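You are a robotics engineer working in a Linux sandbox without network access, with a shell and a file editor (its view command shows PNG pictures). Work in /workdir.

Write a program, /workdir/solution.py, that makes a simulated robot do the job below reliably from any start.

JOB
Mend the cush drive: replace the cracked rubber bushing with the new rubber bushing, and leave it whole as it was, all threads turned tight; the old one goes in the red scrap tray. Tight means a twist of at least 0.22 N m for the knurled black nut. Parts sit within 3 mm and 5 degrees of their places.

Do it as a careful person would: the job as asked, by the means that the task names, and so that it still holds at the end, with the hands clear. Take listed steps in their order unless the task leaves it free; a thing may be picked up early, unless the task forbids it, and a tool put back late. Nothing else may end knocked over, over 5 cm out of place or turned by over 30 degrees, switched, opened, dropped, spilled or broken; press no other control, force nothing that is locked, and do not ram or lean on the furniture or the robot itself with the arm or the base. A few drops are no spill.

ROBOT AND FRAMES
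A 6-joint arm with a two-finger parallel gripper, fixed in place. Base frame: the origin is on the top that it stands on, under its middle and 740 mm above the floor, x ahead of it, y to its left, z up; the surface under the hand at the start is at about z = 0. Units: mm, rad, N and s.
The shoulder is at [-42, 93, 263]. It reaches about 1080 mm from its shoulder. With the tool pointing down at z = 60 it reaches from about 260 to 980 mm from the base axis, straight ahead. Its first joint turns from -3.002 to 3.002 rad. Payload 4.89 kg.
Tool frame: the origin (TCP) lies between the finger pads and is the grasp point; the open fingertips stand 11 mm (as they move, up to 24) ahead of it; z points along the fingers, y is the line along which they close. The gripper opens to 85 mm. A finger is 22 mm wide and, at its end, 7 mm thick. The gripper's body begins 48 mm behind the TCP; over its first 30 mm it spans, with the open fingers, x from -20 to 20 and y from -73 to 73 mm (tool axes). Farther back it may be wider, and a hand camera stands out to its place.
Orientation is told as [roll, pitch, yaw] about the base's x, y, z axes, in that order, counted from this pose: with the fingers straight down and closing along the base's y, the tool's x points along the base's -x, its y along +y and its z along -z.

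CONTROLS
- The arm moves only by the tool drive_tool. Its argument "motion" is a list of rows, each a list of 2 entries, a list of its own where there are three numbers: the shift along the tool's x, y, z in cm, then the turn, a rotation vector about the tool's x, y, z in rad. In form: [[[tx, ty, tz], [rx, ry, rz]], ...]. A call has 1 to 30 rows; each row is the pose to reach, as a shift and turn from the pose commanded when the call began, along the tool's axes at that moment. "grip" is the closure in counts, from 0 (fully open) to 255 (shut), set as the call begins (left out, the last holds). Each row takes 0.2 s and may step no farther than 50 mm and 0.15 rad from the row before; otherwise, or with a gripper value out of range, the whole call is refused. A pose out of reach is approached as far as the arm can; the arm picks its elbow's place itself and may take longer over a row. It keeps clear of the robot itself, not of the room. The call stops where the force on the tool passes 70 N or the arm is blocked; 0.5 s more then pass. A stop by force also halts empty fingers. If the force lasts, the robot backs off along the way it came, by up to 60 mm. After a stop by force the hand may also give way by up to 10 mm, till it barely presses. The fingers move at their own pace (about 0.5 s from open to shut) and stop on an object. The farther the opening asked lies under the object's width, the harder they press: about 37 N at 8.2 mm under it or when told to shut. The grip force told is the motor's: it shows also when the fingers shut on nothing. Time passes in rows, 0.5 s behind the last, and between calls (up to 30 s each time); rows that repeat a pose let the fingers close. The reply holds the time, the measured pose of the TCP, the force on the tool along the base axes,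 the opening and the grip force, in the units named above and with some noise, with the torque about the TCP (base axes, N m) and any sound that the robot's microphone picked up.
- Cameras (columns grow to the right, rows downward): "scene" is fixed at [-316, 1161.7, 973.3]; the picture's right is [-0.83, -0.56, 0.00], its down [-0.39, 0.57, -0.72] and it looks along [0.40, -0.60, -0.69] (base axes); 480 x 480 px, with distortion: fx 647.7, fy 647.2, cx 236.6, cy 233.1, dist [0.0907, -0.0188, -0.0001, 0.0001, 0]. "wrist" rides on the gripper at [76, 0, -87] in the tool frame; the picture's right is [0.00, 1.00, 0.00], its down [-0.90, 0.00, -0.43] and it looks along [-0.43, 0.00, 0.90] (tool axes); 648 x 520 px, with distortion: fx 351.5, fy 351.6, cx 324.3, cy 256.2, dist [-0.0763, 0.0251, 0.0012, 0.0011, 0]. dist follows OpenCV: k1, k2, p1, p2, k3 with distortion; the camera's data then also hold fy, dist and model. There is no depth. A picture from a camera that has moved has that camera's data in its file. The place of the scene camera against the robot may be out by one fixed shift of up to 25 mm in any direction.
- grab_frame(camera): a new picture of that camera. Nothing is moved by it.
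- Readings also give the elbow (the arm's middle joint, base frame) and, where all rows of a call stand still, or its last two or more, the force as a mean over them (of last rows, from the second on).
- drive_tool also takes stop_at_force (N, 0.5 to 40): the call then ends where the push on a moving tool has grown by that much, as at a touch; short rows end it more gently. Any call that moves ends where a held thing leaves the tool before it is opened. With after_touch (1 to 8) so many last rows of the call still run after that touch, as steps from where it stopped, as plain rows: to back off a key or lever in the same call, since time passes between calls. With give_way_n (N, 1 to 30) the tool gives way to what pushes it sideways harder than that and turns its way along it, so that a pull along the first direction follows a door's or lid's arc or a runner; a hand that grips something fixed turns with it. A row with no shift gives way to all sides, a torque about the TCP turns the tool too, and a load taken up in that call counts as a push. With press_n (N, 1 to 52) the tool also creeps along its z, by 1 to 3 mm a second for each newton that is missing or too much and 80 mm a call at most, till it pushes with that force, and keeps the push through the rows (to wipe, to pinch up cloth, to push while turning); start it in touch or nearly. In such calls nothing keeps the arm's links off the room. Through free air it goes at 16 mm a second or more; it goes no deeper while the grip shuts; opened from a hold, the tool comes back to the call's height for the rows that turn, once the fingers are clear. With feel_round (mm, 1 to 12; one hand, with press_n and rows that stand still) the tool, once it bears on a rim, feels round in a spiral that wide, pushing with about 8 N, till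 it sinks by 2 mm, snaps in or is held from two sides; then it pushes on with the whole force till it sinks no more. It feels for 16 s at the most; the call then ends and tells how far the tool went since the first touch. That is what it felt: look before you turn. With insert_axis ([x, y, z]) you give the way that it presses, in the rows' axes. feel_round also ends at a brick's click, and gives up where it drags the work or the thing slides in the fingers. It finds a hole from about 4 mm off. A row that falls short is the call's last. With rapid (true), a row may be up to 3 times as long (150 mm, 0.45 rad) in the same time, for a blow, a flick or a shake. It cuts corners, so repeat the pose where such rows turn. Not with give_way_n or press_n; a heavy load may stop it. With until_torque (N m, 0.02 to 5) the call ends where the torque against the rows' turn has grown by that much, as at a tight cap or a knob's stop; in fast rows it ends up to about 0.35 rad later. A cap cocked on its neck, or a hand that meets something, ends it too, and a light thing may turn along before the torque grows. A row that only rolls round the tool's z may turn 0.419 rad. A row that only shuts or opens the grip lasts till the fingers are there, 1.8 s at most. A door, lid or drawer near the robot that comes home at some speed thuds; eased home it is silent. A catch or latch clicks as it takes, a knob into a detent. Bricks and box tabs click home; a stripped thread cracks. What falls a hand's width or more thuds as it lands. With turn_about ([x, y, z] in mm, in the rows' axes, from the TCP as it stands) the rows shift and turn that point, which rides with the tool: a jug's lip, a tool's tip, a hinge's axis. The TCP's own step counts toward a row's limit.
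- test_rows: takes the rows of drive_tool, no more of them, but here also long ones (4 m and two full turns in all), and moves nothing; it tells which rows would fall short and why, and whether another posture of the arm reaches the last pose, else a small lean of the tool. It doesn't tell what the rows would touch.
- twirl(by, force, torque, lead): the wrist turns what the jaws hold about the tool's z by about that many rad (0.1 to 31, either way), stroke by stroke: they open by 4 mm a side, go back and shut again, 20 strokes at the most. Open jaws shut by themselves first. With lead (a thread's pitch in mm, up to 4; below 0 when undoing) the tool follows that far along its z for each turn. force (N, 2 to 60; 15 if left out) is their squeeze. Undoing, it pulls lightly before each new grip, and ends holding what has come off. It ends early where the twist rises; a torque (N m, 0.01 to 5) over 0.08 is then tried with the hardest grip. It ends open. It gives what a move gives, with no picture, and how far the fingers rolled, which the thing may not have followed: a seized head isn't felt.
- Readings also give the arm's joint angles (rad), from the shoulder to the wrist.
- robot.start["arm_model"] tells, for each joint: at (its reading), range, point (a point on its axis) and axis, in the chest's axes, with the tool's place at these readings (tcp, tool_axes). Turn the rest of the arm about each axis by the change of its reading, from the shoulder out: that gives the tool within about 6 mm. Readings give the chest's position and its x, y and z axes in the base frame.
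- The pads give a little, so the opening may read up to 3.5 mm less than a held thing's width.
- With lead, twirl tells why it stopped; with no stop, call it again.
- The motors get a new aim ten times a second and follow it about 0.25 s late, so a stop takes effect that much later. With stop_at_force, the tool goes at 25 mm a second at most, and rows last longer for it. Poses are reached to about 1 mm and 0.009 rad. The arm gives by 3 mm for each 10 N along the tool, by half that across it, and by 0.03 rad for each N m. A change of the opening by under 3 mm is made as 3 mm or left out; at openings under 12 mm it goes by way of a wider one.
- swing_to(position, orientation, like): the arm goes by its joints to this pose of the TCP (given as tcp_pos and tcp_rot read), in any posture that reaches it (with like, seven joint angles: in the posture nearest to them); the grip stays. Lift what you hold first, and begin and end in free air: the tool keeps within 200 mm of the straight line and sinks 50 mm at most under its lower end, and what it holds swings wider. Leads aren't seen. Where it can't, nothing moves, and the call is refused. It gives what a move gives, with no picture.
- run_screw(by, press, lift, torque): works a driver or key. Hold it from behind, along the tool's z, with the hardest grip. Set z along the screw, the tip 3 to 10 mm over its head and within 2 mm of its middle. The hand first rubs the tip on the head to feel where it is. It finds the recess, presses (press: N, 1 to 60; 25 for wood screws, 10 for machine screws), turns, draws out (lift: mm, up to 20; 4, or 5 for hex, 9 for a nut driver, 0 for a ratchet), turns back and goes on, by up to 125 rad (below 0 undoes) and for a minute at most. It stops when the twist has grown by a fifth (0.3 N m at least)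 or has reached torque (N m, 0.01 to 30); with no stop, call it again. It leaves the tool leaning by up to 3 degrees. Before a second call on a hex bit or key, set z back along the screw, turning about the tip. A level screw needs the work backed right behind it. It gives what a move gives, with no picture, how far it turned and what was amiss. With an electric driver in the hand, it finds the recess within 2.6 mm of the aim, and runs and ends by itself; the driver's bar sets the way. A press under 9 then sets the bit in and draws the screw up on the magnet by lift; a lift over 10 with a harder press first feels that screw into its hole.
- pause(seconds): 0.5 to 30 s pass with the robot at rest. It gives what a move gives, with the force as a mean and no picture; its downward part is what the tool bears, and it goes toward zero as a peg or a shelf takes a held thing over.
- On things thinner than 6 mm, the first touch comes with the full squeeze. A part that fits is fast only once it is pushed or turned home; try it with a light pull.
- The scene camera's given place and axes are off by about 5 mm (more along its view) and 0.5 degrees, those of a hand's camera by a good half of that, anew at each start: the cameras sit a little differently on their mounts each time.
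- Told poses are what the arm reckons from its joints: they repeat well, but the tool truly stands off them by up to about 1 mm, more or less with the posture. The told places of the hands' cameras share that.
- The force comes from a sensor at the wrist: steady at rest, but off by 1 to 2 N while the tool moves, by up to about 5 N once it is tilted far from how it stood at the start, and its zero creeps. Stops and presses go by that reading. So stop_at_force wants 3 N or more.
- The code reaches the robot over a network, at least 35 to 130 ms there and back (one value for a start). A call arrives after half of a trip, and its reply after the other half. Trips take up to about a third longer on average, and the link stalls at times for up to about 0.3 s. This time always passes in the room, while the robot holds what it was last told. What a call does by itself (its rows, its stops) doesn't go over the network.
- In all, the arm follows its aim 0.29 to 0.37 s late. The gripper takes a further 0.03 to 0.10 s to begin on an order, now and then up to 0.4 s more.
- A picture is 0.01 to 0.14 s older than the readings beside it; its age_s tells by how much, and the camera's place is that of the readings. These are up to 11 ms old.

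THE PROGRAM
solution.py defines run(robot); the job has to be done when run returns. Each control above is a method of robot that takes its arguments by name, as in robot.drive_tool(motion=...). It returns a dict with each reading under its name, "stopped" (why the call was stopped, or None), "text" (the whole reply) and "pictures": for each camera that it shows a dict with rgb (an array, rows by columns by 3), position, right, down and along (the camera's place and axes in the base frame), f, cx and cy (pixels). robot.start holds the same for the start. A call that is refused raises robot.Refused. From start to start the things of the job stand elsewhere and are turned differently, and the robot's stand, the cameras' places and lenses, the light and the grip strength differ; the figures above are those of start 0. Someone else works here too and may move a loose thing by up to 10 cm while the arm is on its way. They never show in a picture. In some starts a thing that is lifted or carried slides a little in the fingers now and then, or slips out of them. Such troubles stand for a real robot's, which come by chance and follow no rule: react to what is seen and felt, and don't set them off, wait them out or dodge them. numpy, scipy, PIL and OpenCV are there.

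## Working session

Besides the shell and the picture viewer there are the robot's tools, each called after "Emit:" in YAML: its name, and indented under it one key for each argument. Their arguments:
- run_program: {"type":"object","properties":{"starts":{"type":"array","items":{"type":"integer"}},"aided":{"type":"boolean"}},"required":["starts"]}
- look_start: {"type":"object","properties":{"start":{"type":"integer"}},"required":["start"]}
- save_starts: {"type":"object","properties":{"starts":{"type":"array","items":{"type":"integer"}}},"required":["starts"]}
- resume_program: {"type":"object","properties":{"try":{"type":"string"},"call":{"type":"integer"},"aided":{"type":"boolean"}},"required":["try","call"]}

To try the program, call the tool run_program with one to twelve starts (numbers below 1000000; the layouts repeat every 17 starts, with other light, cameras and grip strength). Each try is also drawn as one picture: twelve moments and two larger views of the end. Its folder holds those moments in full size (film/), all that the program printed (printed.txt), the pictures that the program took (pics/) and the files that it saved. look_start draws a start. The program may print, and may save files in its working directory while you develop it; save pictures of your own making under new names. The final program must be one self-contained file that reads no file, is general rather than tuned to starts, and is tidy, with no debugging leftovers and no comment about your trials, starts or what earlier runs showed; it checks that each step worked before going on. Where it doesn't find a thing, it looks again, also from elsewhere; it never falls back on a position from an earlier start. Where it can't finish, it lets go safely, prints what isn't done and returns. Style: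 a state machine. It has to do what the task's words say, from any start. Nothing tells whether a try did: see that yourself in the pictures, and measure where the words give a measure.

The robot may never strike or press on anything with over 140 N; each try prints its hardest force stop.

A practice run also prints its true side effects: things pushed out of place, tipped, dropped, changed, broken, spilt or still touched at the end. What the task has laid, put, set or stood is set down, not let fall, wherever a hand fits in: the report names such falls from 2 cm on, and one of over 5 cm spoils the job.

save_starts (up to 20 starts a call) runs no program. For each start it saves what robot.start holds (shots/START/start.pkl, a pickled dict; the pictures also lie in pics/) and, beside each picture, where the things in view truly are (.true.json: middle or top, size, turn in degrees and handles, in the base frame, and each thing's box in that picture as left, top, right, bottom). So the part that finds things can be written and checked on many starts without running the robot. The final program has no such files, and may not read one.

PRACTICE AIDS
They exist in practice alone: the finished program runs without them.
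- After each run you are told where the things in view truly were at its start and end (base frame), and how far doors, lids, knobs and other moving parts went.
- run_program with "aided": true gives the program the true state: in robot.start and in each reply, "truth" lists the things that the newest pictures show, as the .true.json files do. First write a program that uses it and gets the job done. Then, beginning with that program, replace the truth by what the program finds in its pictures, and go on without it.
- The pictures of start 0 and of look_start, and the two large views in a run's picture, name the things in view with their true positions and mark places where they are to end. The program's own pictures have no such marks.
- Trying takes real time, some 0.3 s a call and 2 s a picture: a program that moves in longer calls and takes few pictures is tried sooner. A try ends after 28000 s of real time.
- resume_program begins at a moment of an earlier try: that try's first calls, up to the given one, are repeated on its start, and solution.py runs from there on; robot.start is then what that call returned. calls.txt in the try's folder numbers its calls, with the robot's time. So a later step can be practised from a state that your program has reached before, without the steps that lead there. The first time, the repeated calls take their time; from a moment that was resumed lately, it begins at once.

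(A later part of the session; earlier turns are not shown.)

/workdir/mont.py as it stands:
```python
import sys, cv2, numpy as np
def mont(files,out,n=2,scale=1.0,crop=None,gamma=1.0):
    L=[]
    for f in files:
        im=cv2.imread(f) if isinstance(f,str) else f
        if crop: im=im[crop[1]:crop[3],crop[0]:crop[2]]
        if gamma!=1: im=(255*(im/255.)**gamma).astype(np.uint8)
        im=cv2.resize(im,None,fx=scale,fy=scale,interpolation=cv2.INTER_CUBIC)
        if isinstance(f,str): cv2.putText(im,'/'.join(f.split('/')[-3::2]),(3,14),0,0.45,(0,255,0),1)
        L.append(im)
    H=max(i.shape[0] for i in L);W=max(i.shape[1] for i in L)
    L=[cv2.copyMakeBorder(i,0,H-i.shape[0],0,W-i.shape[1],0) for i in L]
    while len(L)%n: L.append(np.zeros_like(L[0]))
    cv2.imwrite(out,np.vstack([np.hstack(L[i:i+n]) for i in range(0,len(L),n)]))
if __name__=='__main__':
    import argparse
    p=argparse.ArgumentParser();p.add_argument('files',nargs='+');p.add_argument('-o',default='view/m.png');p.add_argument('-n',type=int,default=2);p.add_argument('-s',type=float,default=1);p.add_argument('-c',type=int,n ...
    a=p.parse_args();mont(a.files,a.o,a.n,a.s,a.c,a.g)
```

Emit:
resume_program:
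  try: "runs/005_start0"
  call: 25
  aided: true

```text
start 0: the program ran to its end; ended at 114 s after 38 calls; force stops 0; side effects: none; picture: runs/006_start0/film.png
truly, at the start (base frame, mm): new rubber bushing middle [278.0, 594.0, 16.0], turned -83.0 degrees; black rubber bushing middle [125.0, 630.0, 61.0], turned -90.0 degrees; gold sprocket carrier middle [155.0, 600.0, 78.0], turned -90.0 degrees; axle collar middle [155.0, 600.0, 108.0], turned -90.0 degrees; knurled black nut middle [155.0, 600.0, 124.0], turned -90.0 degrees; red scrap tray inside top [140.0, 390.0, 4.0], turned -90.0 degrees; leaflet middle [474.0, 552.0, 133.0], turned -81.0 degrees; red scrap tray middle [140.0, 390.0, 15.0], turned -90.0 degrees
truly, at the end (base frame, mm): gold sprocket carrier middle [155.0, 600.0, 78.0], turned -90.0 degrees; axle collar middle [155.0, 600.0, 108.0], turned -90.0 degrees; knurled black nut middle [113.0, 766.0, 7.0], turned 7.0 degrees; red scrap tray inside top [140.0, 390.0, 4.0], turned -90.0 degrees; blue brake shoes box middle [-55.0, 820.0, 16.0], turned -88.0 degrees
[100.9 867.9  70. ] {} -> None clock: 98.1 | tcp_pos: [100.2, 867.7, 69.9] | tcp_rot: [0.004, 0.0, -2.028] | contact_force: [0.0, -0.1, -0.2] | torque: [0.02, 0.0, -0.01] | width: 41.6 | finger_force: 0.1
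     axle collar [155.0, 600.0, 108.0] -90.0 0
go [100.9 867.9 200. ] {} -> None clock: 99.5 | tcp_pos: [99.6, 868.6, 200.5] | tcp_rot: [0.004, 0.0, -2.028] | contact_force: [0.5, 0.0, -0.3] | torque: [0.0, 0.08, -0.02] | width: 41.6 | finger_force: 0.0
go [155. 600. 200.] {'grip': 88} -> None clock: 102.0 | tcp_pos: [-33.9, 901.8, 199.3] | tcp_rot: [0.004, 0.0, -2.028] | contact_force: [-0.1, 0.8, -0.5] | torque: [-0.1, -0.02, 0.0] | width: 55.6 | finger_force: 0.0 | out of reach, approached as far as the arm can: row 4 (row 4: joint 3 at its end (1 is at the shoulder); short by 18.0 mm and 0.0 rad)
go [155. 600. 165.] {} -> None clock: 103.9 | tcp_pos: [-34.7, 902.8, 163.1] | tcp_rot: [0.004, 0.0, -2.028] | contact_force: [0.1, -0.5, -0.3] | torque: [0.07, 0.03, -0.01] | width: 55.6 | finger_force: 0.1
     knurled black nut [113.0, 766.0, 7.0] 7.0 0
go [155. 600. 125.] {} -> None clock: 105.6 | tcp_pos: [-34.3, 902.6, 123.7] | tcp_rot: [0.004, 0.0, -2.028] | contact_force: [0.4, 0.0, -0.2] | torque: [0.01, 0.06, 0.01] | width: 55.6 | finger_force: 0.1
go [155. 600.  95.] {'stop_at_force': 4} -> None clock: 108.3 | tcp_pos: [-34.3, 902.3, 93.5] | tcp_rot: [0.004, 0.0, -2.028] | contact_force: [0.1, -0.3, -0.1] | torque: [0.04, 0.01, 0.01] | width: 55.6 | finger_force: 0.0
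     gold sprocket carrier [155.0, 600.0, 78.0] -90.0 0
go [155. 600.  97.] {} -> None clock: 109.4 | tcp_pos: [-34.3, 902.2, 95.5] | tcp_rot: [0.004, 0.0, -2.028] | contact_force: [0.3, -0.1, -0.1] | torque: [0.01, 0.03, -0.01] | width: 55.6 | finger_force: 0.0
go [155. 600.  97.] {'grip': 255} -> None clock: 111.2 | tcp_pos: [-34.3, 902.2, 95.4] | tcp_rot: [0.004, 0.0, -2.028] | contact_force: [0.0, -0.2, -0.3] | mean force: [0.18, -0.1, -0.13] | torque: [0.03, -0.01, 0.01] | width: 0.0 | finger_force: 30.1
     gold sprocket carrier [155.0, 600.0, 78.0] -90.0 0
go [155. 600. 102.] {'stop_at_force': 30} -> None clock: 113.4 | tcp_pos: [-34.4, 902.4, 100.3] | tcp_rot: [0.004, 0.0, -2.028] | contact_force: [-0.1, -0.5, -0.7] | mean force: [-0.22, -0.45, -0.62] | torque: [0.08, -0.02, -0.01] | width: 0.0 | finger_force: 29.6
     new rubber bushing [278.0, 594.0, 16.0] -83.0 0
     black rubber bushing [125.0, 630.0, 61.0] -90.0 0
     gold sprocket carrier [155.0, 600.0, 78.0] -90.0 0
```

```bash
cd /workdir; D=$(ls -d runs/* | tail -1); echo $D; cat $D/printed.txt | cut -c1-330; cat $D/calls.txt | tail -4; python3 mont.py $D/pics/*wrist.png -n 3
```

```text
runs/006_start0
go [155. 600. 200.] {} -> None clock: 71.6 | tcp_pos: [153.7, 600.4, 187.1] | tcp_rot: [0.007, -0.004, -2.026] | contact_force: [0.1, 0.5, -1.7] | torque: [-0.06, 0.0, -0.01] | width: 33.6 | finger_force: 36.6 | out of reach, approached as far as the arm can: row 3 (row 3: joint 6 at its end (1 is at the shoulder); short by 3.0 
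go [155. 600. 200.] {} -> None clock: 72.6 | tcp_pos: [153.1, 601.3, 187.3] | tcp_rot: [0.005, -0.002, -2.028] | contact_force: [0.3, 0.1, -1.5] | torque: [0.0, 0.04, 0.0] | width: 33.6 | finger_force: 36.7 | out of reach, approached as far as the arm can: row 1 (row 1: joint 6 at its end (1 is at the shoulder); short by 1.0 mm 
     knurled black nut [153.0, 601.0, 173.0] 7.0 0
go [ 25. 490. 200.] {} -> None clock: 74.3 | tcp_pos: [111.1, 765.6, 186.2] | tcp_rot: [0.005, -0.003, -2.028] | contact_force: [0.3, 0.3, -1.2] | torque: [-0.03, 0.04, -0.01] | width: 33.6 | finger_force: 36.6
go [ 25. 490.  40.] {} -> None clock: 75.8 | tcp_pos: [112.2, 764.8, 26.3] | tcp_rot: [0.005, -0.002, -2.028] | contact_force: [0.0, 0.5, -0.5] | torque: [-0.06, 0.0, 0.01] | width: 33.6 | finger_force: 36.9
go [ 25. 490.  15.] {'stop_at_force': 4} -> stopped in row 3: the force on the tool changed by as much as was asked; the commanded pose now lies on the row's line, as far along as the tool got clock: 77.0 | tcp_pos: [112.2, 765.4, 23.2] | tcp_rot: [0.003, -0.002, -2.028] | contact_force: [0.3, 0.5, 0.2] | torque: [0.02, 0.05, 0.
     knurled black nut [112.0, 766.0, 9.0] 7.0 0
go [112.2 765.4  23.2] {'grip': 106} -> None clock: 78.3 | tcp_pos: [112.1, 765.4, 23.2] | tcp_rot: [0.003, -0.002, -2.028] | contact_force: [0.1, -0.1, -0.6] | mean force: [0.14, 0.15, -0.43] | torque: [0.02, 0.0, 0.02] | width: 49.6 | finger_force: 0.1
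go [112.2 765.4  70. ] {} -> None clock: 79.5 | tcp_pos: [112.1, 765.1, 69.7] | tcp_rot: [0.003, -0.002, -2.028] | contact_force: [0.1, 0.1, -0.5] | torque: [0.0, 0.02, -0.01] | width: 49.6 | finger_force: 0.1
     knurled black nut [113.0, 766.0, 7.0] 7.0 0
go [112.2 765.4 200. ] {} -> None clock: 80.9 | tcp_pos: [111.3, 765.5, 200.1] | tcp_rot: [0.003, -0.002, -2.028] | contact_force: [0.4, 0.3, -0.4] | torque: [-0.05, 0.06, -0.01] | width: 49.6 | finger_force: 0.1
go [155. 600. 200.] {'grip': 130} -> None clock: 82.5 | tcp_pos: [-56.2, 800.1, 198.3] | tcp_rot: [0.007, -0.001, -2.028] | contact_force: [0.6, 0.1, 0.0] | torque: [-0.01, 0.09, -0.01] | width: 41.6 | finger_force: 0.1
go [155. 600. 165.] {} -> None clock: 83.4 | tcp_pos: [-56.3, 799.9, 163.8] | tcp_rot: [0.004, -0.002, -2.028] | contact_force: [0.2, 0.2, 0.0] | torque: [-0.01, 0.02, 0.0] | width: 41.6 | finger_force: 0.0
     knurled black nut [113.0, 766.0, 7.0] 7.0 0
go [155. 600. 126.] {} -> None clock: 85.1 | tcp_pos: [-56.0, 799.7, 124.8] | tcp_rot: [0.005, -0.002, -2.028] | contact_force: [0.3, 0.0, -0.3] | torque: [0.01, 0.05, 0.01] | width: 41.6 | finger_force: 0.0
go [155. 600. 126.] {'grip': 255} -> None clock: 86.5 | tcp_pos: [-55.8, 799.7, 124.9] | tcp_rot: [0.004, -0.002, -2.028] | contact_force: [0.2, 0.0, -0.2] | mean force: [0.32, -0.03, -0.21] | torque: [0.01, 0.02, 0.01] | width: 0.0 | finger_force: 23.5
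     axle collar [155.0, 600.0, 108.0] -90.0 0
go [155. 600. 136.] {'stop_at_force': 15} -> None clock: 88.5 | tcp_pos: [-56.0, 799.6, 135.0] | tcp_rot: [0.004, -0.002, -2.028] | contact_force: [0.8, 0.0, -0.5] | torque: [0.0, 0.11, 0.0] | width: 0.0 | finger_force: 23.4
go [155. 600. 190.] {} -> None clock: 90.7 | tcp_pos: [-55.8, 799.7, 188.8] | tcp_rot: [0.005, -0.002, -2.028] | contact_force: [0.4, -0.3, -0.6] | torque: [0.03, 0.05, -0.02] | width: 0.0 | finger_force: 23.2
     axle collar [155.0, 600.0, 108.0] -90.0 0
go [ 25. 710. 190.] {} -> None clock: 92.3 | tcp_pos: [99.6, 868.2, 189.6] | tcp_rot: [0.004, -0.004, -2.028] | contact_force: [-0.4, -0.3, 0.2] | torque: [0.03, -0.08, 0.0] | width: 0.0 | finger_force: 23.5
go [ 25. 710.  45.] {} -> None clock: 93.9 | tcp_pos: [100.7, 867.9, 44.3] | tcp_rot: [0.004, -0.002, -2.028] | contact_force: [1.0, 0.0, -0.1] | torque: [0.01, 0.14, 0.02] | width: 0.0 | finger_force: 23.2
go [ 25. 710.  15.] {'stop_at_force': 4} -> stopped in row 6: the force on the tool changed by as much as was asked; the commanded pose now lies on the row's line, as far along as the tool got clock: 95.8 | tcp_pos: [100.9, 867.9, 23.8] | tcp_rot: [0.004, -0.002, -2.028] | contact_force: [0.1, 0.5, 0.8] | torque: [0.0, 0.02, 0.0
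go [100.9 867.9  23.8] {'grip': 130} -> None clock: 96.9 | tcp_pos: [101.0, 867.8, 24.0] | tcp_rot: [0.004, -0.002, -2.028] | contact_force: [0.6, 0.3, 0.0] | mean force: [0.42, 0.36, 0.17] | torque: [-0.03, 0.08, 0.02] | width: 41.6 | finger_force: 0.1
go [100.9 867.9  70. ] {} -> None clock: 98.1 | tcp_pos: [100.2, 867.7, 69.9] | tcp_rot: [0.004, 0.0, -2.028] | contact_force: [0.0, -0.1, -0.2] | torque: [0.02, 0.0, -0.01] | width: 41.6 | finger_force: 0.1
     axle collar [155.0, 600.0, 108.0] -90.0 0
go [100.9 867.9 200. ] {} -> None clock: 99.5 | tcp_pos: [99.6, 868.6, 200.5] | tcp_rot: [0.004, 0.0, -2.028] | contact_force: [0.5, 0.0, -0.3] | torque: [0.0, 0.08, -0.02] | width: 41.6 | finger_force: 0.0
go [155. 600. 200.] {'grip': 88} -> None clock: 102.0 | tcp_pos: [-33.9, 901.8, 199.3] | tcp_rot: [0.004, 0.0, -2.028] | contact_force: [-0.1, 0.8, -0.5] | torque: [-0.1, -0.02, 0.0] | width: 55.6 | finger_force: 0.0 | out of reach, approached as far as the arm can: row 4 (row 4: joint 3 at its end (1 is at the shoulder); short 
go [155. 600. 165.] {} -> None clock: 103.9 | tcp_pos: [-34.7, 902.8, 163.1] | tcp_rot: [0.004, 0.0, -2.028] | contact_force: [0.1, -0.5, -0.3] | torque: [0.07, 0.03, -0.01] | width: 55.6 | finger_force: 0.1
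     knurled black nut [113.0, 766.0, 7.0] 7.0 0
go [155. 600. 125.] {} -> None clock: 105.6 | tcp_pos: [-34.3, 902.6, 123.7] | tcp_rot: [0.004, 0.0, -2.028] | contact_force: [0.4, 0.0, -0.2] | torque: [0.01, 0.06, 0.01] | width: 55.6 | finger_force: 0.1
go [155. 600.  95.] {'stop_at_force': 4} -> None clock: 108.3 | tcp_pos: [-34.3, 902.3, 93.5] | tcp_rot: [0.004, 0.0, -2.028] | contact_force: [0.1, -0.3, -0.1] | torque: [0.04, 0.01, 0.01] | width: 55.6 | finger_force: 0.0
     gold sprocket carrier [155.0, 600.0, 78.0] -90.0 0
go [155. 600.  97.] {} -> None clock: 109.4 | tcp_pos: [-34.3, 902.2, 95.5] | tcp_rot: [0.004, 0.0, -2.028] | contact_force: [0.3, -0.1, -0.1] | torque: [0.01, 0.03, -0.01] | width: 55.6 | finger_force: 0.0
go [155. 600.  97.] {'grip': 255} -> None clock: 111.2 | tcp_pos: [-34.3, 902.2, 95.4] | tcp_rot: [0.004, 0.0, -2.028] | contact_force: [0.0, -0.2, -0.3] | mean force: [0.18, -0.1, -0.13] | torque: [0.03, -0.01, 0.01] | width: 0.0 | finger_force: 30.1
     gold sprocket carrier [155.0, 600.0, 78.0] -90.0 0
go [155. 600. 102.] {'stop_at_force': 30} -> None clock: 113.4 | tcp_pos: [-34.4, 902.4, 100.3] | tcp_rot: [0.004, 0.0, -2.028] | contact_force: [-0.1, -0.5, -0.7] | mean force: [-0.22, -0.45, -0.62] | torque: [0.08, -0.02, -0.01] | width: 0.0 | finger_force: 29.6
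     new rubber bushing [278.0, 594.0, 16.0] -83.0 0
     black rubber bushing [125.0, 630.0, 61.0] -90.0 0
     gold sprocket carrier [155.0, 600.0, 78.0] -90.0 0
60 111.2 s drive_tool
61 111.2 s grab_frame
62 113.4 s drive_tool
63 113.5 s grab_frame
```

View /workdir/view/m.png

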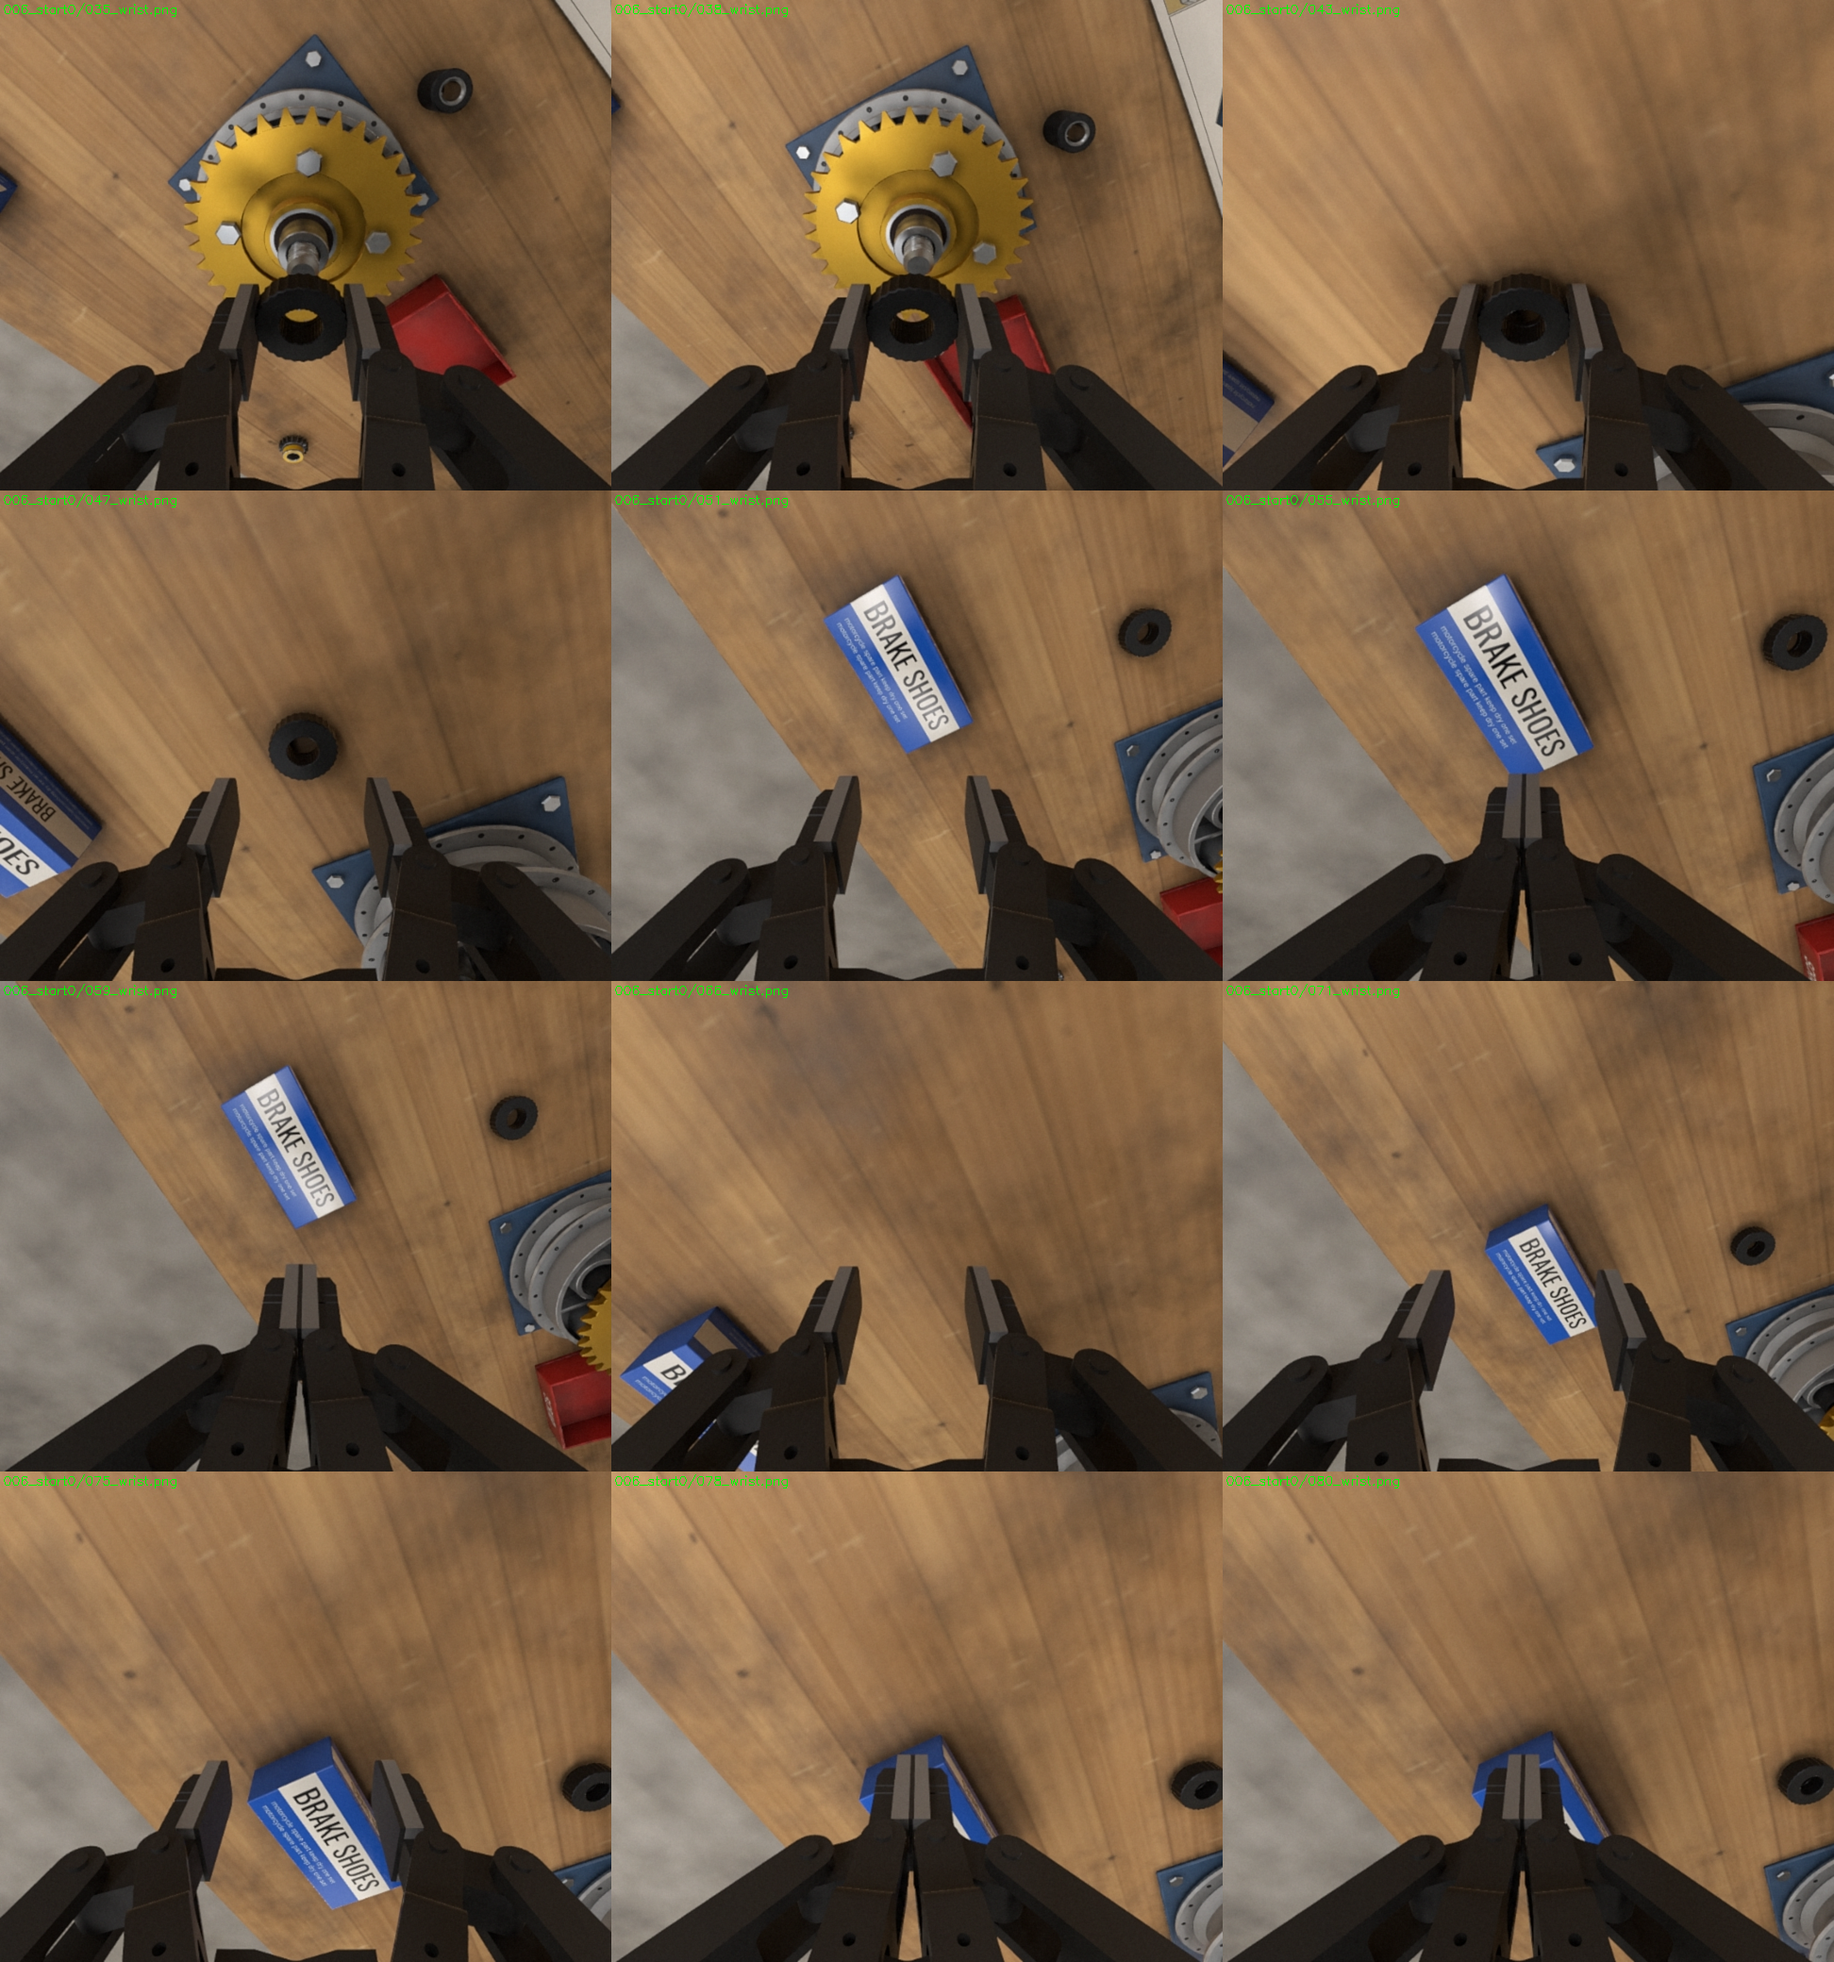

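```bash
cd /workdir; cat > explib.py <<'E'
import numpy as np
from scipy.spatial.transform import Rotation as Ro
np.set_printoptions(precision=1,suppress=True)
R0=np.diag([-1.,1,-1])
def rot(rpy): return Ro.from_euler('xyz',rpy).as_matrix()@R0
def cnt(w): return int(round(np.clip((85.2-w)*3,0,255)))
def short(r):
    extra=[l for l in r['text'].split('\n') if not l.startswith(('chest','elbow','joint','clock','tcp_','contact_f','mean f','torque','width','finger_f'))]
    return f"t{r['clock']} p{r['tcp_pos']} r{r['tcp_rot']} F{r.get('mean force',r['contact_force'])} T{r['torque']} w{r['width']} {extra if extra else ''}"
class Arm:
    def __init__(s,robot):
        s.r=robot; s.last=robot.start; s.sync()
    def sync(s):
        s.p=np.array(s.last['tcp_pos']); q=s.last['joint angles']; s.psi=q[0]-q[-1]
    def q7(s): return s.last['joint angles'][-1]
    def go(s,p=None,psi=None,step=45,hold=0,first=False,astep=0.14,**kw):
        p=s.p if p is None else np.array(p,float)
        psi=s.psi if psi is None else psi
        d=rot([0,0,s.psi]).T@(p-s.p); w=np.array([0,0,s.psi-psi])
        if np.linalg.norm(d[:2])<1e-6: astep=max(astep,0.41) if astep==0.14 else astep
        n=int(max(1,np.ceil(np.linalg.norm(d)/step),np.ceil(np.linalg.norm(w)/astep)))
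        rows=[[(d*k/n/10).tolist(),(w*k/n).tolist()] for k in range(0 if first else 1,n+1)]
        rows+=[rows[-1]]*hold
        s.last=s.r.drive_tool(motion=rows,**kw)
        s.p,s.psi=p,psi
        print('go',p,round(psi,2),kw,'->',short(s.last))
        if s.last['stopped'] or 'feel_round' in kw or 'press_n' in kw: s.p=np.array(s.last['tcp_pos'])
        if 'out of reach' in s.last['text']: raise RuntimeError('reach')
        return s.last
    def z(s,z,**kw): return s.go([s.p[0],s.p[1],z],**kw)
    def pic(s,names=(),cam='wrist'):
        r=s.r.grab_frame(camera=cam)
        for t in r.get('truth',[]):
            if any(n in t['name'] for n in names): print('    ',t['name'],t['centre'],t['yaw'],t['tilt'])
        return r
E
cat > exp.py <<'E'
def run(robot):
    a=Arm(robot)
    c=np.array([155,600,0.])
    a.go(psi=0)
    a.sync(); a.psi=0
    a.go([25,490,200])
    a.z(40)
    a.z(15,step=5,stop_at_force=4)
    a.go(grip=cnt(50))
    a.z(200)
    a.go(c+[0,0,200],grip=cnt(42))
    a.z(165); a.pic()
    a.z(125,step=20)
    a.go(grip=255,hold=1); a.pic(['collar'])
    a.z(136,step=3,hold=1,stop_at_force=15)
    a.z(190,step=20,hold=1); a.pic(['collar'])
    a.go([25,710,190]); a.z(45)
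    a.z(15,step=5,stop_at_force=4)
    a.go(grip=cnt(42))
    a.z(70); a.pic(['collar'])
    a.z(200)
    a.go(c+[0,0,200],grip=cnt(56))
    a.z(165); a.pic()
    a.z(125,step=20)
    a.z(95,step=3,stop_at_force=4)
    a.z(a.p[2]+3)
    a.go(grip=255,hold=2); a.pic(['carrier'])
    a.z(a.p[2]+5,step=1,hold=2,stop_at_force=30); a.pic(['carrier','bush'])
    a.z(a.p[2]+20,step=3,hold=2,stop_at_force=30); a.pic(['carrier','bush'])
    a.z(a.p[2]+75,step=10,hold=2); a.pic(['carrier','bush']); a.pic(cam='scene')
    a.go([-35,600,a.p[2]],step=25)
    a.z(75,step=25)
    a.z(30,step=4,stop_at_force=5)
    a.go(grip=cnt(56)); a.z(130); a.pic(['carrier'])
    a.z(200)
    a.go(c+[0,0,200]); a.pic(['bush'])
    a.go(c+[0,0,165]); a.pic()
    a.go(c+[0,0,165],psi=1.57); a.pic()
    a.go(c+[0,0,165],psi=3.14); a.pic()
E
cat explib.py exp.py > solution.py
```

```text
(no output)
```

Emit:
resume_program:
  try: "runs/005_start0"
  call: 25
  aided: true

```text
start 0: the program ran to its end; ended at 133 s after 52 calls; force stops 0; side effects: none; picture: runs/007_start0/film.png
truly, at the start (base frame, mm): new rubber bushing middle [278.0, 594.0, 16.0], turned -83.0 degrees; black rubber bushing middle [125.0, 630.0, 61.0], turned -90.0 degrees; gold sprocket carrier middle [155.0, 600.0, 78.0], turned -90.0 degrees; axle collar middle [155.0, 600.0, 108.0], turned -90.0 degrees; knurled black nut middle [155.0, 600.0, 124.0], turned -90.0 degrees; red scrap tray inside top [140.0, 390.0, 4.0], turned -90.0 degrees; leaflet middle [474.0, 552.0, 133.0], turned -81.0 degrees; red scrap tray middle [140.0, 390.0, 15.0], turned -90.0 degrees
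truly, at the end (base frame, mm): new rubber bushing middle [278.0, 594.0, 16.0], turned -83.0 degrees; black rubber bushing middle [185.0, 570.0, 61.0], turned -90.0 degrees; black rubber bushing middle [185.0, 630.0, 61.0], turned -90.0 degrees; black rubber bushing middle [125.0, 630.0, 61.0], turned -90.0 degrees; gold sprocket carrier middle [-35.0, 599.0, 21.0], turned -90.0 degrees; axle collar middle [25.0, 710.0, 9.0], turned -90.0 degrees; knurled black nut middle [25.0, 490.0, 7.0], turned 123.0 degrees; cracked rubber bushing middle [125.0, 570.0, 61.0], turned -90.0 degrees; red scrap tray inside top [140.0, 390.0, 4.0], turned -90.0 degrees; red scrap tray middle [140.0, 390.0, 15.0], turned -90.0 degrees; leaflet middle [474.0, 552.0, 133.0], turned -81.0 degrees; blue brake shoes box middle [-55.0, 820.0, 16.0], turned -88.0 degrees; small yellow marked gear middle [-75.0, 360.0, 9.0], turned -96.0 degrees
rrier [155.0, 600.0, 82.0] -90.0 0
go [154.7 599.6 138.5] 0 {'stop_at_force': 30} -> t113.3 p[154.6, 599.6, 138.7] r[0.002, 0.0, -0.005] F[0.01, 0.34, -5.71] T[0.06, -0.06, -0.01] w44.1 
     new rubber bushing [278.0, 594.0, 16.0] -83.0 0
     black rubber bushing [125.0, 630.0, 61.0] -90.0 0
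     gold sprocket carrier [155.0, 600.0, 103.0] -90.0 0
go [154.7 599.6 213.5] 0 {} -> t116.2 p[154.1, 599.5, 213.7] r[0.002, 0.0, -0.005] F[0.27, -0.05, -5.85] T[0.02, 0.06, -0.01] w44.1 
     new rubber bushing [278.0, 594.0, 16.0] -83.0 0
     black rubber bushing [125.0, 630.0, 61.0] -90.0 0
     gold sprocket carrier [154.0, 599.0, 178.0] -90.0 0
     cracked rubber bushing [125.0, 570.0, 61.0] -90.0 0
go [-35.  600.  213.5] 0 {} -> t118.7 p[-35.6, 600.6, 213.5] r[0.002, 0.0, -0.005] F[0.0, 0.0, -5.4] T[0.02, 0.01, 0.0] w44.1 
go [-35. 600.  75.] 0 {} -> t120.7 p[-35.4, 600.6, 75.0] r[0.002, 0.0, -0.005] F[0.2, 0.1, -5.1] T[-0.01, 0.03, 0.02] w44.1 
go [-35. 600.  30.] 0 {'stop_at_force': 5} -> t122.8 p[-35.4, 599.5, 56.8] r[0.002, 0.0, -0.005] F[0.8, -0.2, -5.4] T[0.04, 0.12, -0.01] w44.1 ["stopped in row 7: the force on the tool changed by as much as was asked; the commanded pose now lies on the row's line, as far along as the tool got"]
go [-35.4 599.5  56.8] 0 {'grip': 88} -> t123.9 p[-35.5, 600.2, 57.0] r[0.002, 0.0, -0.005] F[0.4, 0.08, -1.18] T[0.0, 0.05, -0.01] w55.6 
go [-35.4 599.5 130. ] 0 {} -> t125.1 p[-35.4, 600.2, 130.0] r[0.002, 0.0, -0.005] F[0.3, -0.2, -0.9] T[0.04, 0.04, -0.01] w55.6 
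     gold sprocket carrier [-35.0, 599.0, 21.0] -90.0 0
go [-35.4 599.5 200. ] 0 {} -> t126.4 p[-35.5, 600.3, 200.3] r[0.002, 0.0, -0.005] F[0.4, 0.5, -0.7] T[-0.06, 0.06, -0.02] w55.6 
go [155. 600. 200.] 0 {} -> t128.3 p[155.3, 600.4, 199.5] r[0.002, 0.002, -0.005] F[-0.1, 0.6, -0.5] T[-0.09, -0.02, 0.0] w55.6 
     new rubber bushing [278.0, 594.0, 16.0] -83.0 0
     black rubber bushing [185.0, 570.0, 61.0] -90.0 0
     black rubber bushing [185.0, 630.0, 61.0] -90.0 0
     black rubber bushing [125.0, 630.0, 61.0] -90.0 0
     cracked rubber bushing [125.0, 570.0, 61.0] -90.0 0
go [155. 600. 165.] 0 {} -> t129.3 p[154.9, 600.4, 164.4] r[0.0, 0.0, -0.005] F[0.0, -0.1, 0.1] T[0.03, -0.01, 0.02] w55.6 
go [155. 600. 165.] 1.57 {} -> t131.1 p[154.8, 600.4, 164.3] r[0.003, -0.002, 1.569] F[-0.4, -0.3, -0.2] T[0.04, -0.07, 0.02] w55.6 
go [155. 600. 165.] 3.14 {} -> t132.8 p[154.8, 600.5, 164.2] r[0.004, -0.003, 3.14] F[0.3, -0.4, 0.4] T[0.06, 0.03, 0.03] w55.6
```

```bash
cd /workdir; D=$(ls -d runs/* | tail -1); echo $D; cat $D/printed.txt | cut -c1-220 | head -46; cat $D/calls.txt | tail -2; ls $D/pics/*.png; python3 mont.py $(ls $D/pics/*wrist.png | tail -13 | head -9) -n 3 -c 124 60 524 420 -s 1.2
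```

```text
runs/007_start0
go [154.4 599.7 179.4] 0 {} -> t73.0 p[154.4, 599.8, 179.9] r[-0.004, 0.0, 0.002] F[-0.1, 0.1, -0.6] T[0.01, -0.01, -0.02] w33.6 
go [ 25. 490. 200.] 0 {} -> t74.6 p[24.8, 490.2, 199.6] r[-0.004, 0.0, 0.004] F[0.7, 0.3, -0.6] T[-0.04, 0.11, -0.01] w33.6 
go [ 25. 490.  40.] 0 {} -> t76.2 p[25.1, 490.2, 39.4] r[-0.002, 0.0, -0.006] F[0.3, 0.1, -0.6] T[0.01, 0.04, 0.01] w33.6 
go [ 25. 490.  15.] 0 {'stop_at_force': 4} -> t77.9 p[25.1, 490.6, 23.0] r[-0.002, 0.0, -0.006] F[0.3, 0.4, 0.2] T[0.01, 0.04, 0.02] w33.6 ["stopped in row 5: the force on the tool changed by as much as was asked; the co
go [ 25.1 490.6  23. ] 0 {'grip': 106} -> t79.2 p[25.1, 490.5, 23.0] r[-0.002, 0.0, -0.006] F[0.54, 0.17, -0.05] T[-0.02, 0.05, 0.01] w49.6 
go [ 25.1 490.6 200. ] 0 {} -> t80.7 p[25.0, 489.7, 199.9] r[0.0, 0.0, -0.006] F[0.3, 0.0, -1.4] T[0.01, 0.04, -0.01] w49.6 
go [155. 600. 200.] 0 {'grip': 130} -> t82.3 p[155.5, 599.3, 199.7] r[-0.004, 0.002, -0.006] F[0.6, 0.1, 0.1] T[-0.01, 0.07, 0.0] w41.6 
go [155. 600. 165.] 0 {} -> t83.2 p[155.3, 599.3, 164.5] r[-0.002, 0.0, -0.006] F[0.3, 0.3, 0.5] T[-0.04, 0.03, 0.01] w41.6 
go [155. 600. 125.] 0 {} -> t84.5 p[155.0, 599.0, 125.0] r[-0.002, 0.0, -0.006] F[0.4, 0.2, 0.2] T[-0.02, 0.05, 0.02] w41.6 
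go [155. 600. 125.] 0 {'grip': 255} -> t85.8 p[155.0, 599.5, 125.3] r[0.001, 0.0, -0.007] F[0.04, 1.58, 0.32] T[0.15, -0.04, 0.0] w26.0 
     axle collar [155.0, 600.0, 108.0] -90.0 0
go [155. 600. 136.] 0 {'stop_at_force': 15} -> t87.7 p[155.0, 599.7, 135.7] r[0.0, 0.0, -0.006] F[0.0, 0.5, -1.1] T[-0.02, -0.01, -0.01] w26.0 
go [155. 600. 190.] 0 {} -> t89.3 p[155.1, 599.5, 189.9] r[0.0, 0.0, -0.006] F[0.6, -0.3, -1.4] T[0.05, 0.08, 0.0] w26.0 
     axle collar [155.0, 600.0, 173.0] -90.0 0
go [ 25. 710. 190.] 0 {} -> t91.9 p[26.4, 709.1, 190.6] r[0.0, 0.0, -0.006] F[0.3, 0.2, -1.3] T[-0.03, 0.04, -0.01] w26.0 
go [ 25. 710.  45.] 0 {} -> t94.3 p[25.8, 709.5, 45.4] r[0.0, 0.0, -0.006] F[0.8, 0.0, -0.3] T[0.01, 0.1, 0.0] w26.0 
go [ 25. 710.  15.] 0 {'stop_at_force': 4} -> t96.2 p[25.8, 709.9, 26.2] r[0.0, 0.0, -0.006] F[0.3, 0.6, 0.5] T[0.03, 0.02, 0.01] w26.0 ["stopped in row 6: the force on the tool changed by as much as was asked; the comma
go [ 25.8 709.9  26.2] 0 {'grip': 130} -> t97.3 p[25.8, 709.9, 26.1] r[0.0, 0.0, -0.006] F[0.39, 0.27, -0.5] T[-0.02, 0.05, 0.02] w42.0 
go [ 25.8 709.9  70. ] 0 {} -> t98.3 p[25.9, 709.8, 69.8] r[0.002, 0.0, -0.006] F[0.6, 0.0, -0.6] T[0.0, 0.09, -0.01] w42.0 
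     axle collar [25.0, 710.0, 9.0] -90.0 0
go [ 25.8 709.9 200. ] 0 {} -> t99.8 p[25.4, 709.7, 199.6] r[0.0, 0.0, -0.006] F[0.3, 0.3, -0.6] T[-0.04, 0.04, -0.01] w42.0 
go [155. 600. 200.] 0 {'grip': 88} -> t101.4 p[154.4, 599.6, 200.4] r[0.004, 0.002, -0.005] F[0.1, -0.1, -0.3] T[0.0, 0.0, 0.01] w56.1 
go [155. 600. 165.] 0 {} -> t102.3 p[154.1, 599.5, 165.3] r[-0.002, 0.0, -0.005] F[0.1, 0.2, 0.7] T[-0.01, 0.02, 0.02] w56.1 
go [155. 600. 125.] 0 {} -> t103.6 p[154.1, 599.7, 124.8] r[0.0, 0.0, -0.005] F[0.1, 0.2, 0.0] T[-0.02, 0.01, 0.01] w56.1 
go [155. 600.  95.] 0 {'stop_at_force': 4} -> t105.7 p[154.7, 599.6, 110.5] r[0.0, 0.0, -0.005] F[0.3, 0.7, -0.2] T[0.04, 0.02, 0.01] w55.6 ["stopped in row 7: the force on the tool changed by as much as was asked; the c
go [154.7 599.6 113.5] 0 {} -> t106.6 p[154.8, 599.4, 113.6] r[0.0, 0.0, -0.005] F[0.7, 0.0, -0.7] T[0.02, 0.09, -0.02] w56.1 
go [154.7 599.6 113.5] 0 {'grip': 255} -> t108.4 p[154.8, 599.6, 113.6] r[0.002, 0.0, -0.005] F[0.59, 0.41, -0.31] T[-0.05, 0.04, -0.03] w44.1 
     gold sprocket carrier [155.0, 600.0, 78.0] -90.0 0
go [154.7 599.6 118.5] 0 {'stop_at_force': 30} -> t110.6 p[154.7, 599.6, 117.4] r[0.002, 0.0, -0.005] F[0.43, 0.3, -5.87] T[-0.01, 0.02, -0.02] w44.1 
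     new rubber bushing [278.0, 594.0, 16.0] -83.0 0
     black rubber bushing [125.0, 630.0, 61.0] -90.0 0
     gold sprocket carrier [155.0, 600.0, 82.0] -90.0 0
go [154.7 599.6 138.5] 0 {'stop_at_force': 30} -> t113.3 p[154.6, 599.6, 138.7] r[0.002, 0.0, -0.005] F[0.01, 0.34, -5.71] T[0.06, -0.06, -0.01] w44.1 
     new rubber bushing [278.0, 594.0, 16.0] -83.0 0
     black rubber bushing [125.0, 630.0, 61.0] -90.0 0
     gold sprocket carrier [155.0, 600.0, 103.0] -90.0 0
go [154.7 599.6 213.5] 0 {} -> t116.2 p[154.1, 599.5, 213.7] r[0.002, 0.0, -0.005] F[0.27, -0.05, -5.85] T[0.02, 0.06, -0.01] w44.1 
     new rubber bushing [278.0, 594.0, 16.0] -83.0 0
     black rubber bushing [125.0, 630.0, 61.0] -90.0 0
     gold sprocket carrier [154.0, 599.0, 178.0] -90.0 0
     cracked rubber bushing [125.0, 570.0, 61.0] -90.0 0
go [-35.  600.  213.5] 0 {} -> t118.7 p[-35.6, 600.6, 213.5] r[0.002, 0.0, -0.005] F[0.0, 0.0, -5.4] T[0.02, 0.01, 0.0] w44.1 
go [-35. 600.  75.] 0 {} -> t120.7 p[-35.4, 600.6, 75.0] r[0.002, 0.0, -0.005] F[0.2, 0.1, -5.1] T[-0.01, 0.03, 0.02] w44.1 
go [-35. 600.  30.] 0 {'stop_at_force': 5} -> t122.8 p[-35.4, 599.5, 56.8] r[0.002, 0.0, -0.005] F[0.8, -0.2, -5.4] T[0.04, 0.12, -0.01] w44.1 ["stopped in row 7: the force on the tool changed by as much as was asked; th
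go [-35.4 599.5  56.8] 0 {'grip': 88} -> t123.9 p[-35.5, 600.2, 57.0] r[0.002, 0.0, -0.005] F[0.4, 0.08, -1.18] T[0.0, 0.05, -0.01] w55.6 
go [-35.4 599.5 130. ] 0 {} -> t125.1 p[-35.4, 600.2, 130.0] r[0.002, 0.0, -0.005] F[0.3, -0.2, -0.9] T[0.04, 0.04, -0.01] w55.6 
76 132.8 s drive_tool
77 132.9 s grab_frame
runs/007_start0/pics/036_wrist.png
runs/007_start0/pics/047_wrist.png
runs/007_start0/pics/050_wrist.png
runs/007_start0/pics/054_wrist.png
runs/007_start0/pics/061_wrist.png
runs/007_start0/pics/066_wrist.png
runs/007_start0/pics/072_wrist.png
runs/007_start0/pics/074_wrist.png
runs/007_start0/pics/077_wrist.png
runs/007_start0/pics/079_wrist.png
runs/007_start0/pics/080_scene.png
runs/007_start0/pics/087_wrist.png
runs/007_start0/pics/090_wrist.png
runs/007_start0/pics/093_wrist.png
runs/007_start0/pics/095_wrist.png
runs/007_start0/pics/097_wrist.png
```

View /workdir/view/m.png

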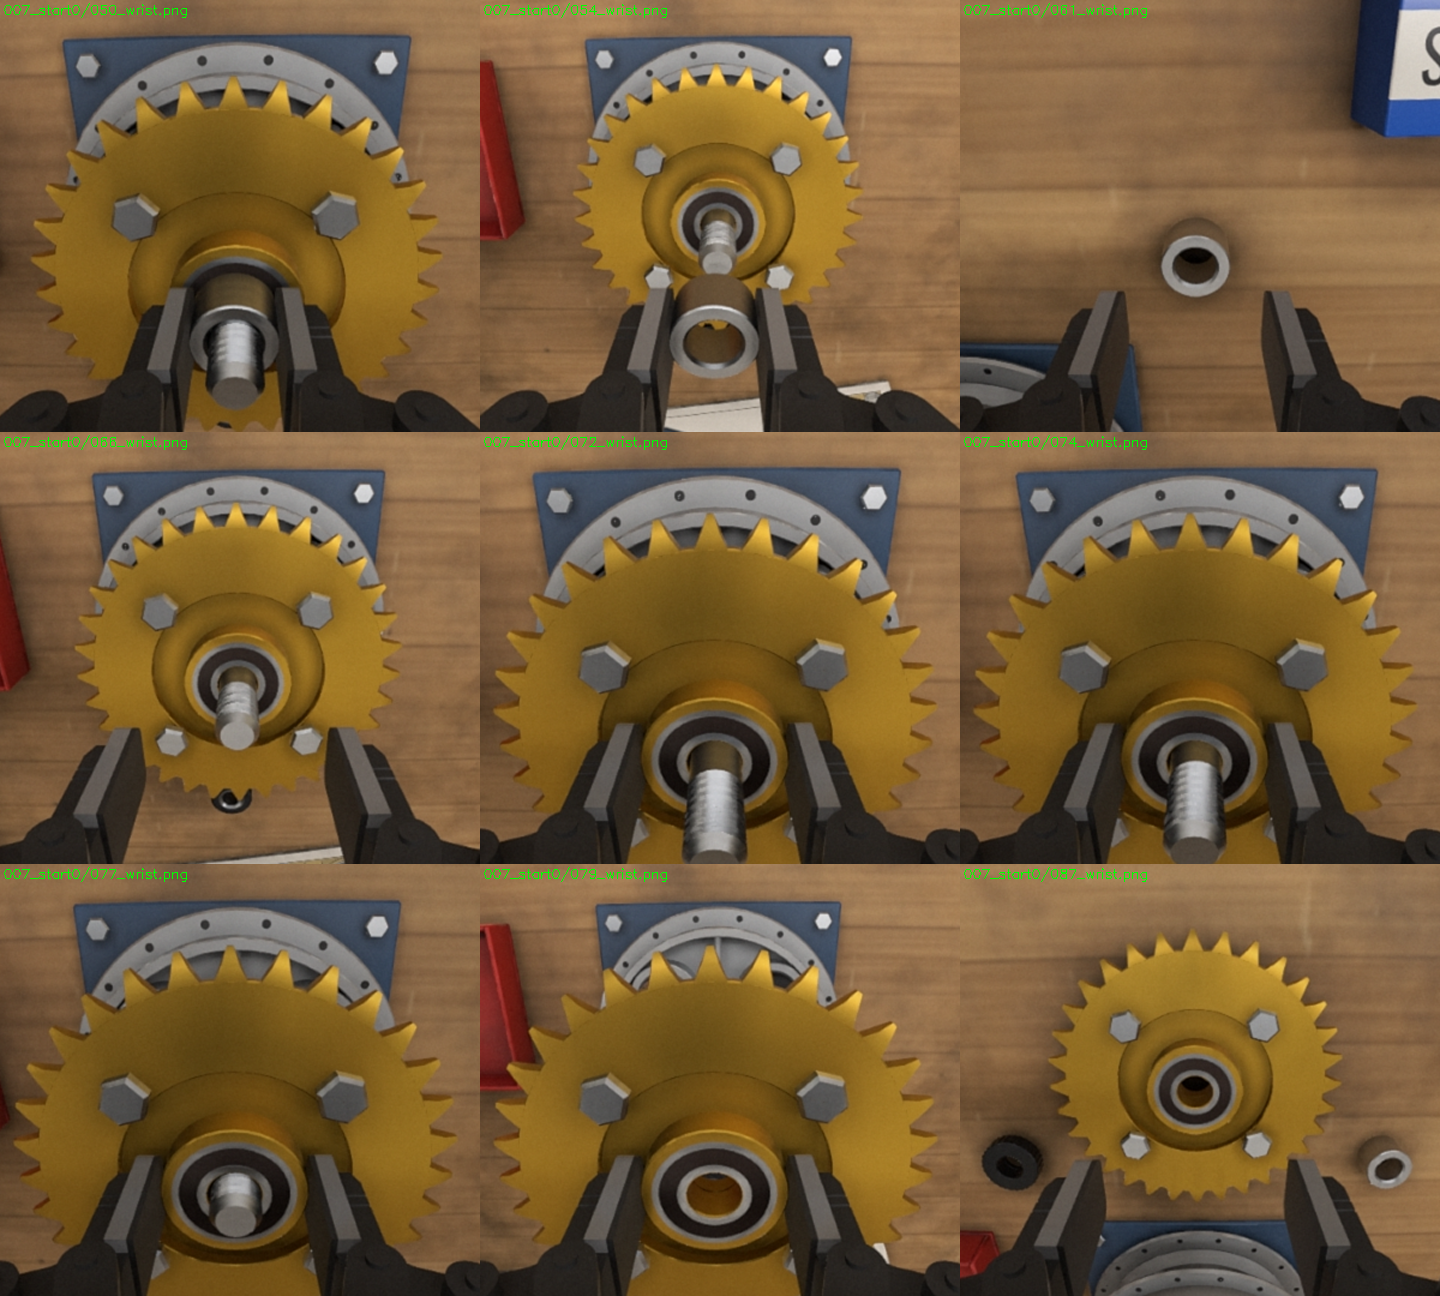

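```bash
cd /workdir; P=runs/007_start0/pics; python3 mont.py $P/090_wrist.png $P/093_wrist.png $P/095_wrist.png $P/097_wrist.png -n 2 -c 204 90 444 300 -s 3.2 -g 0.7
```

```text
(no output)
```

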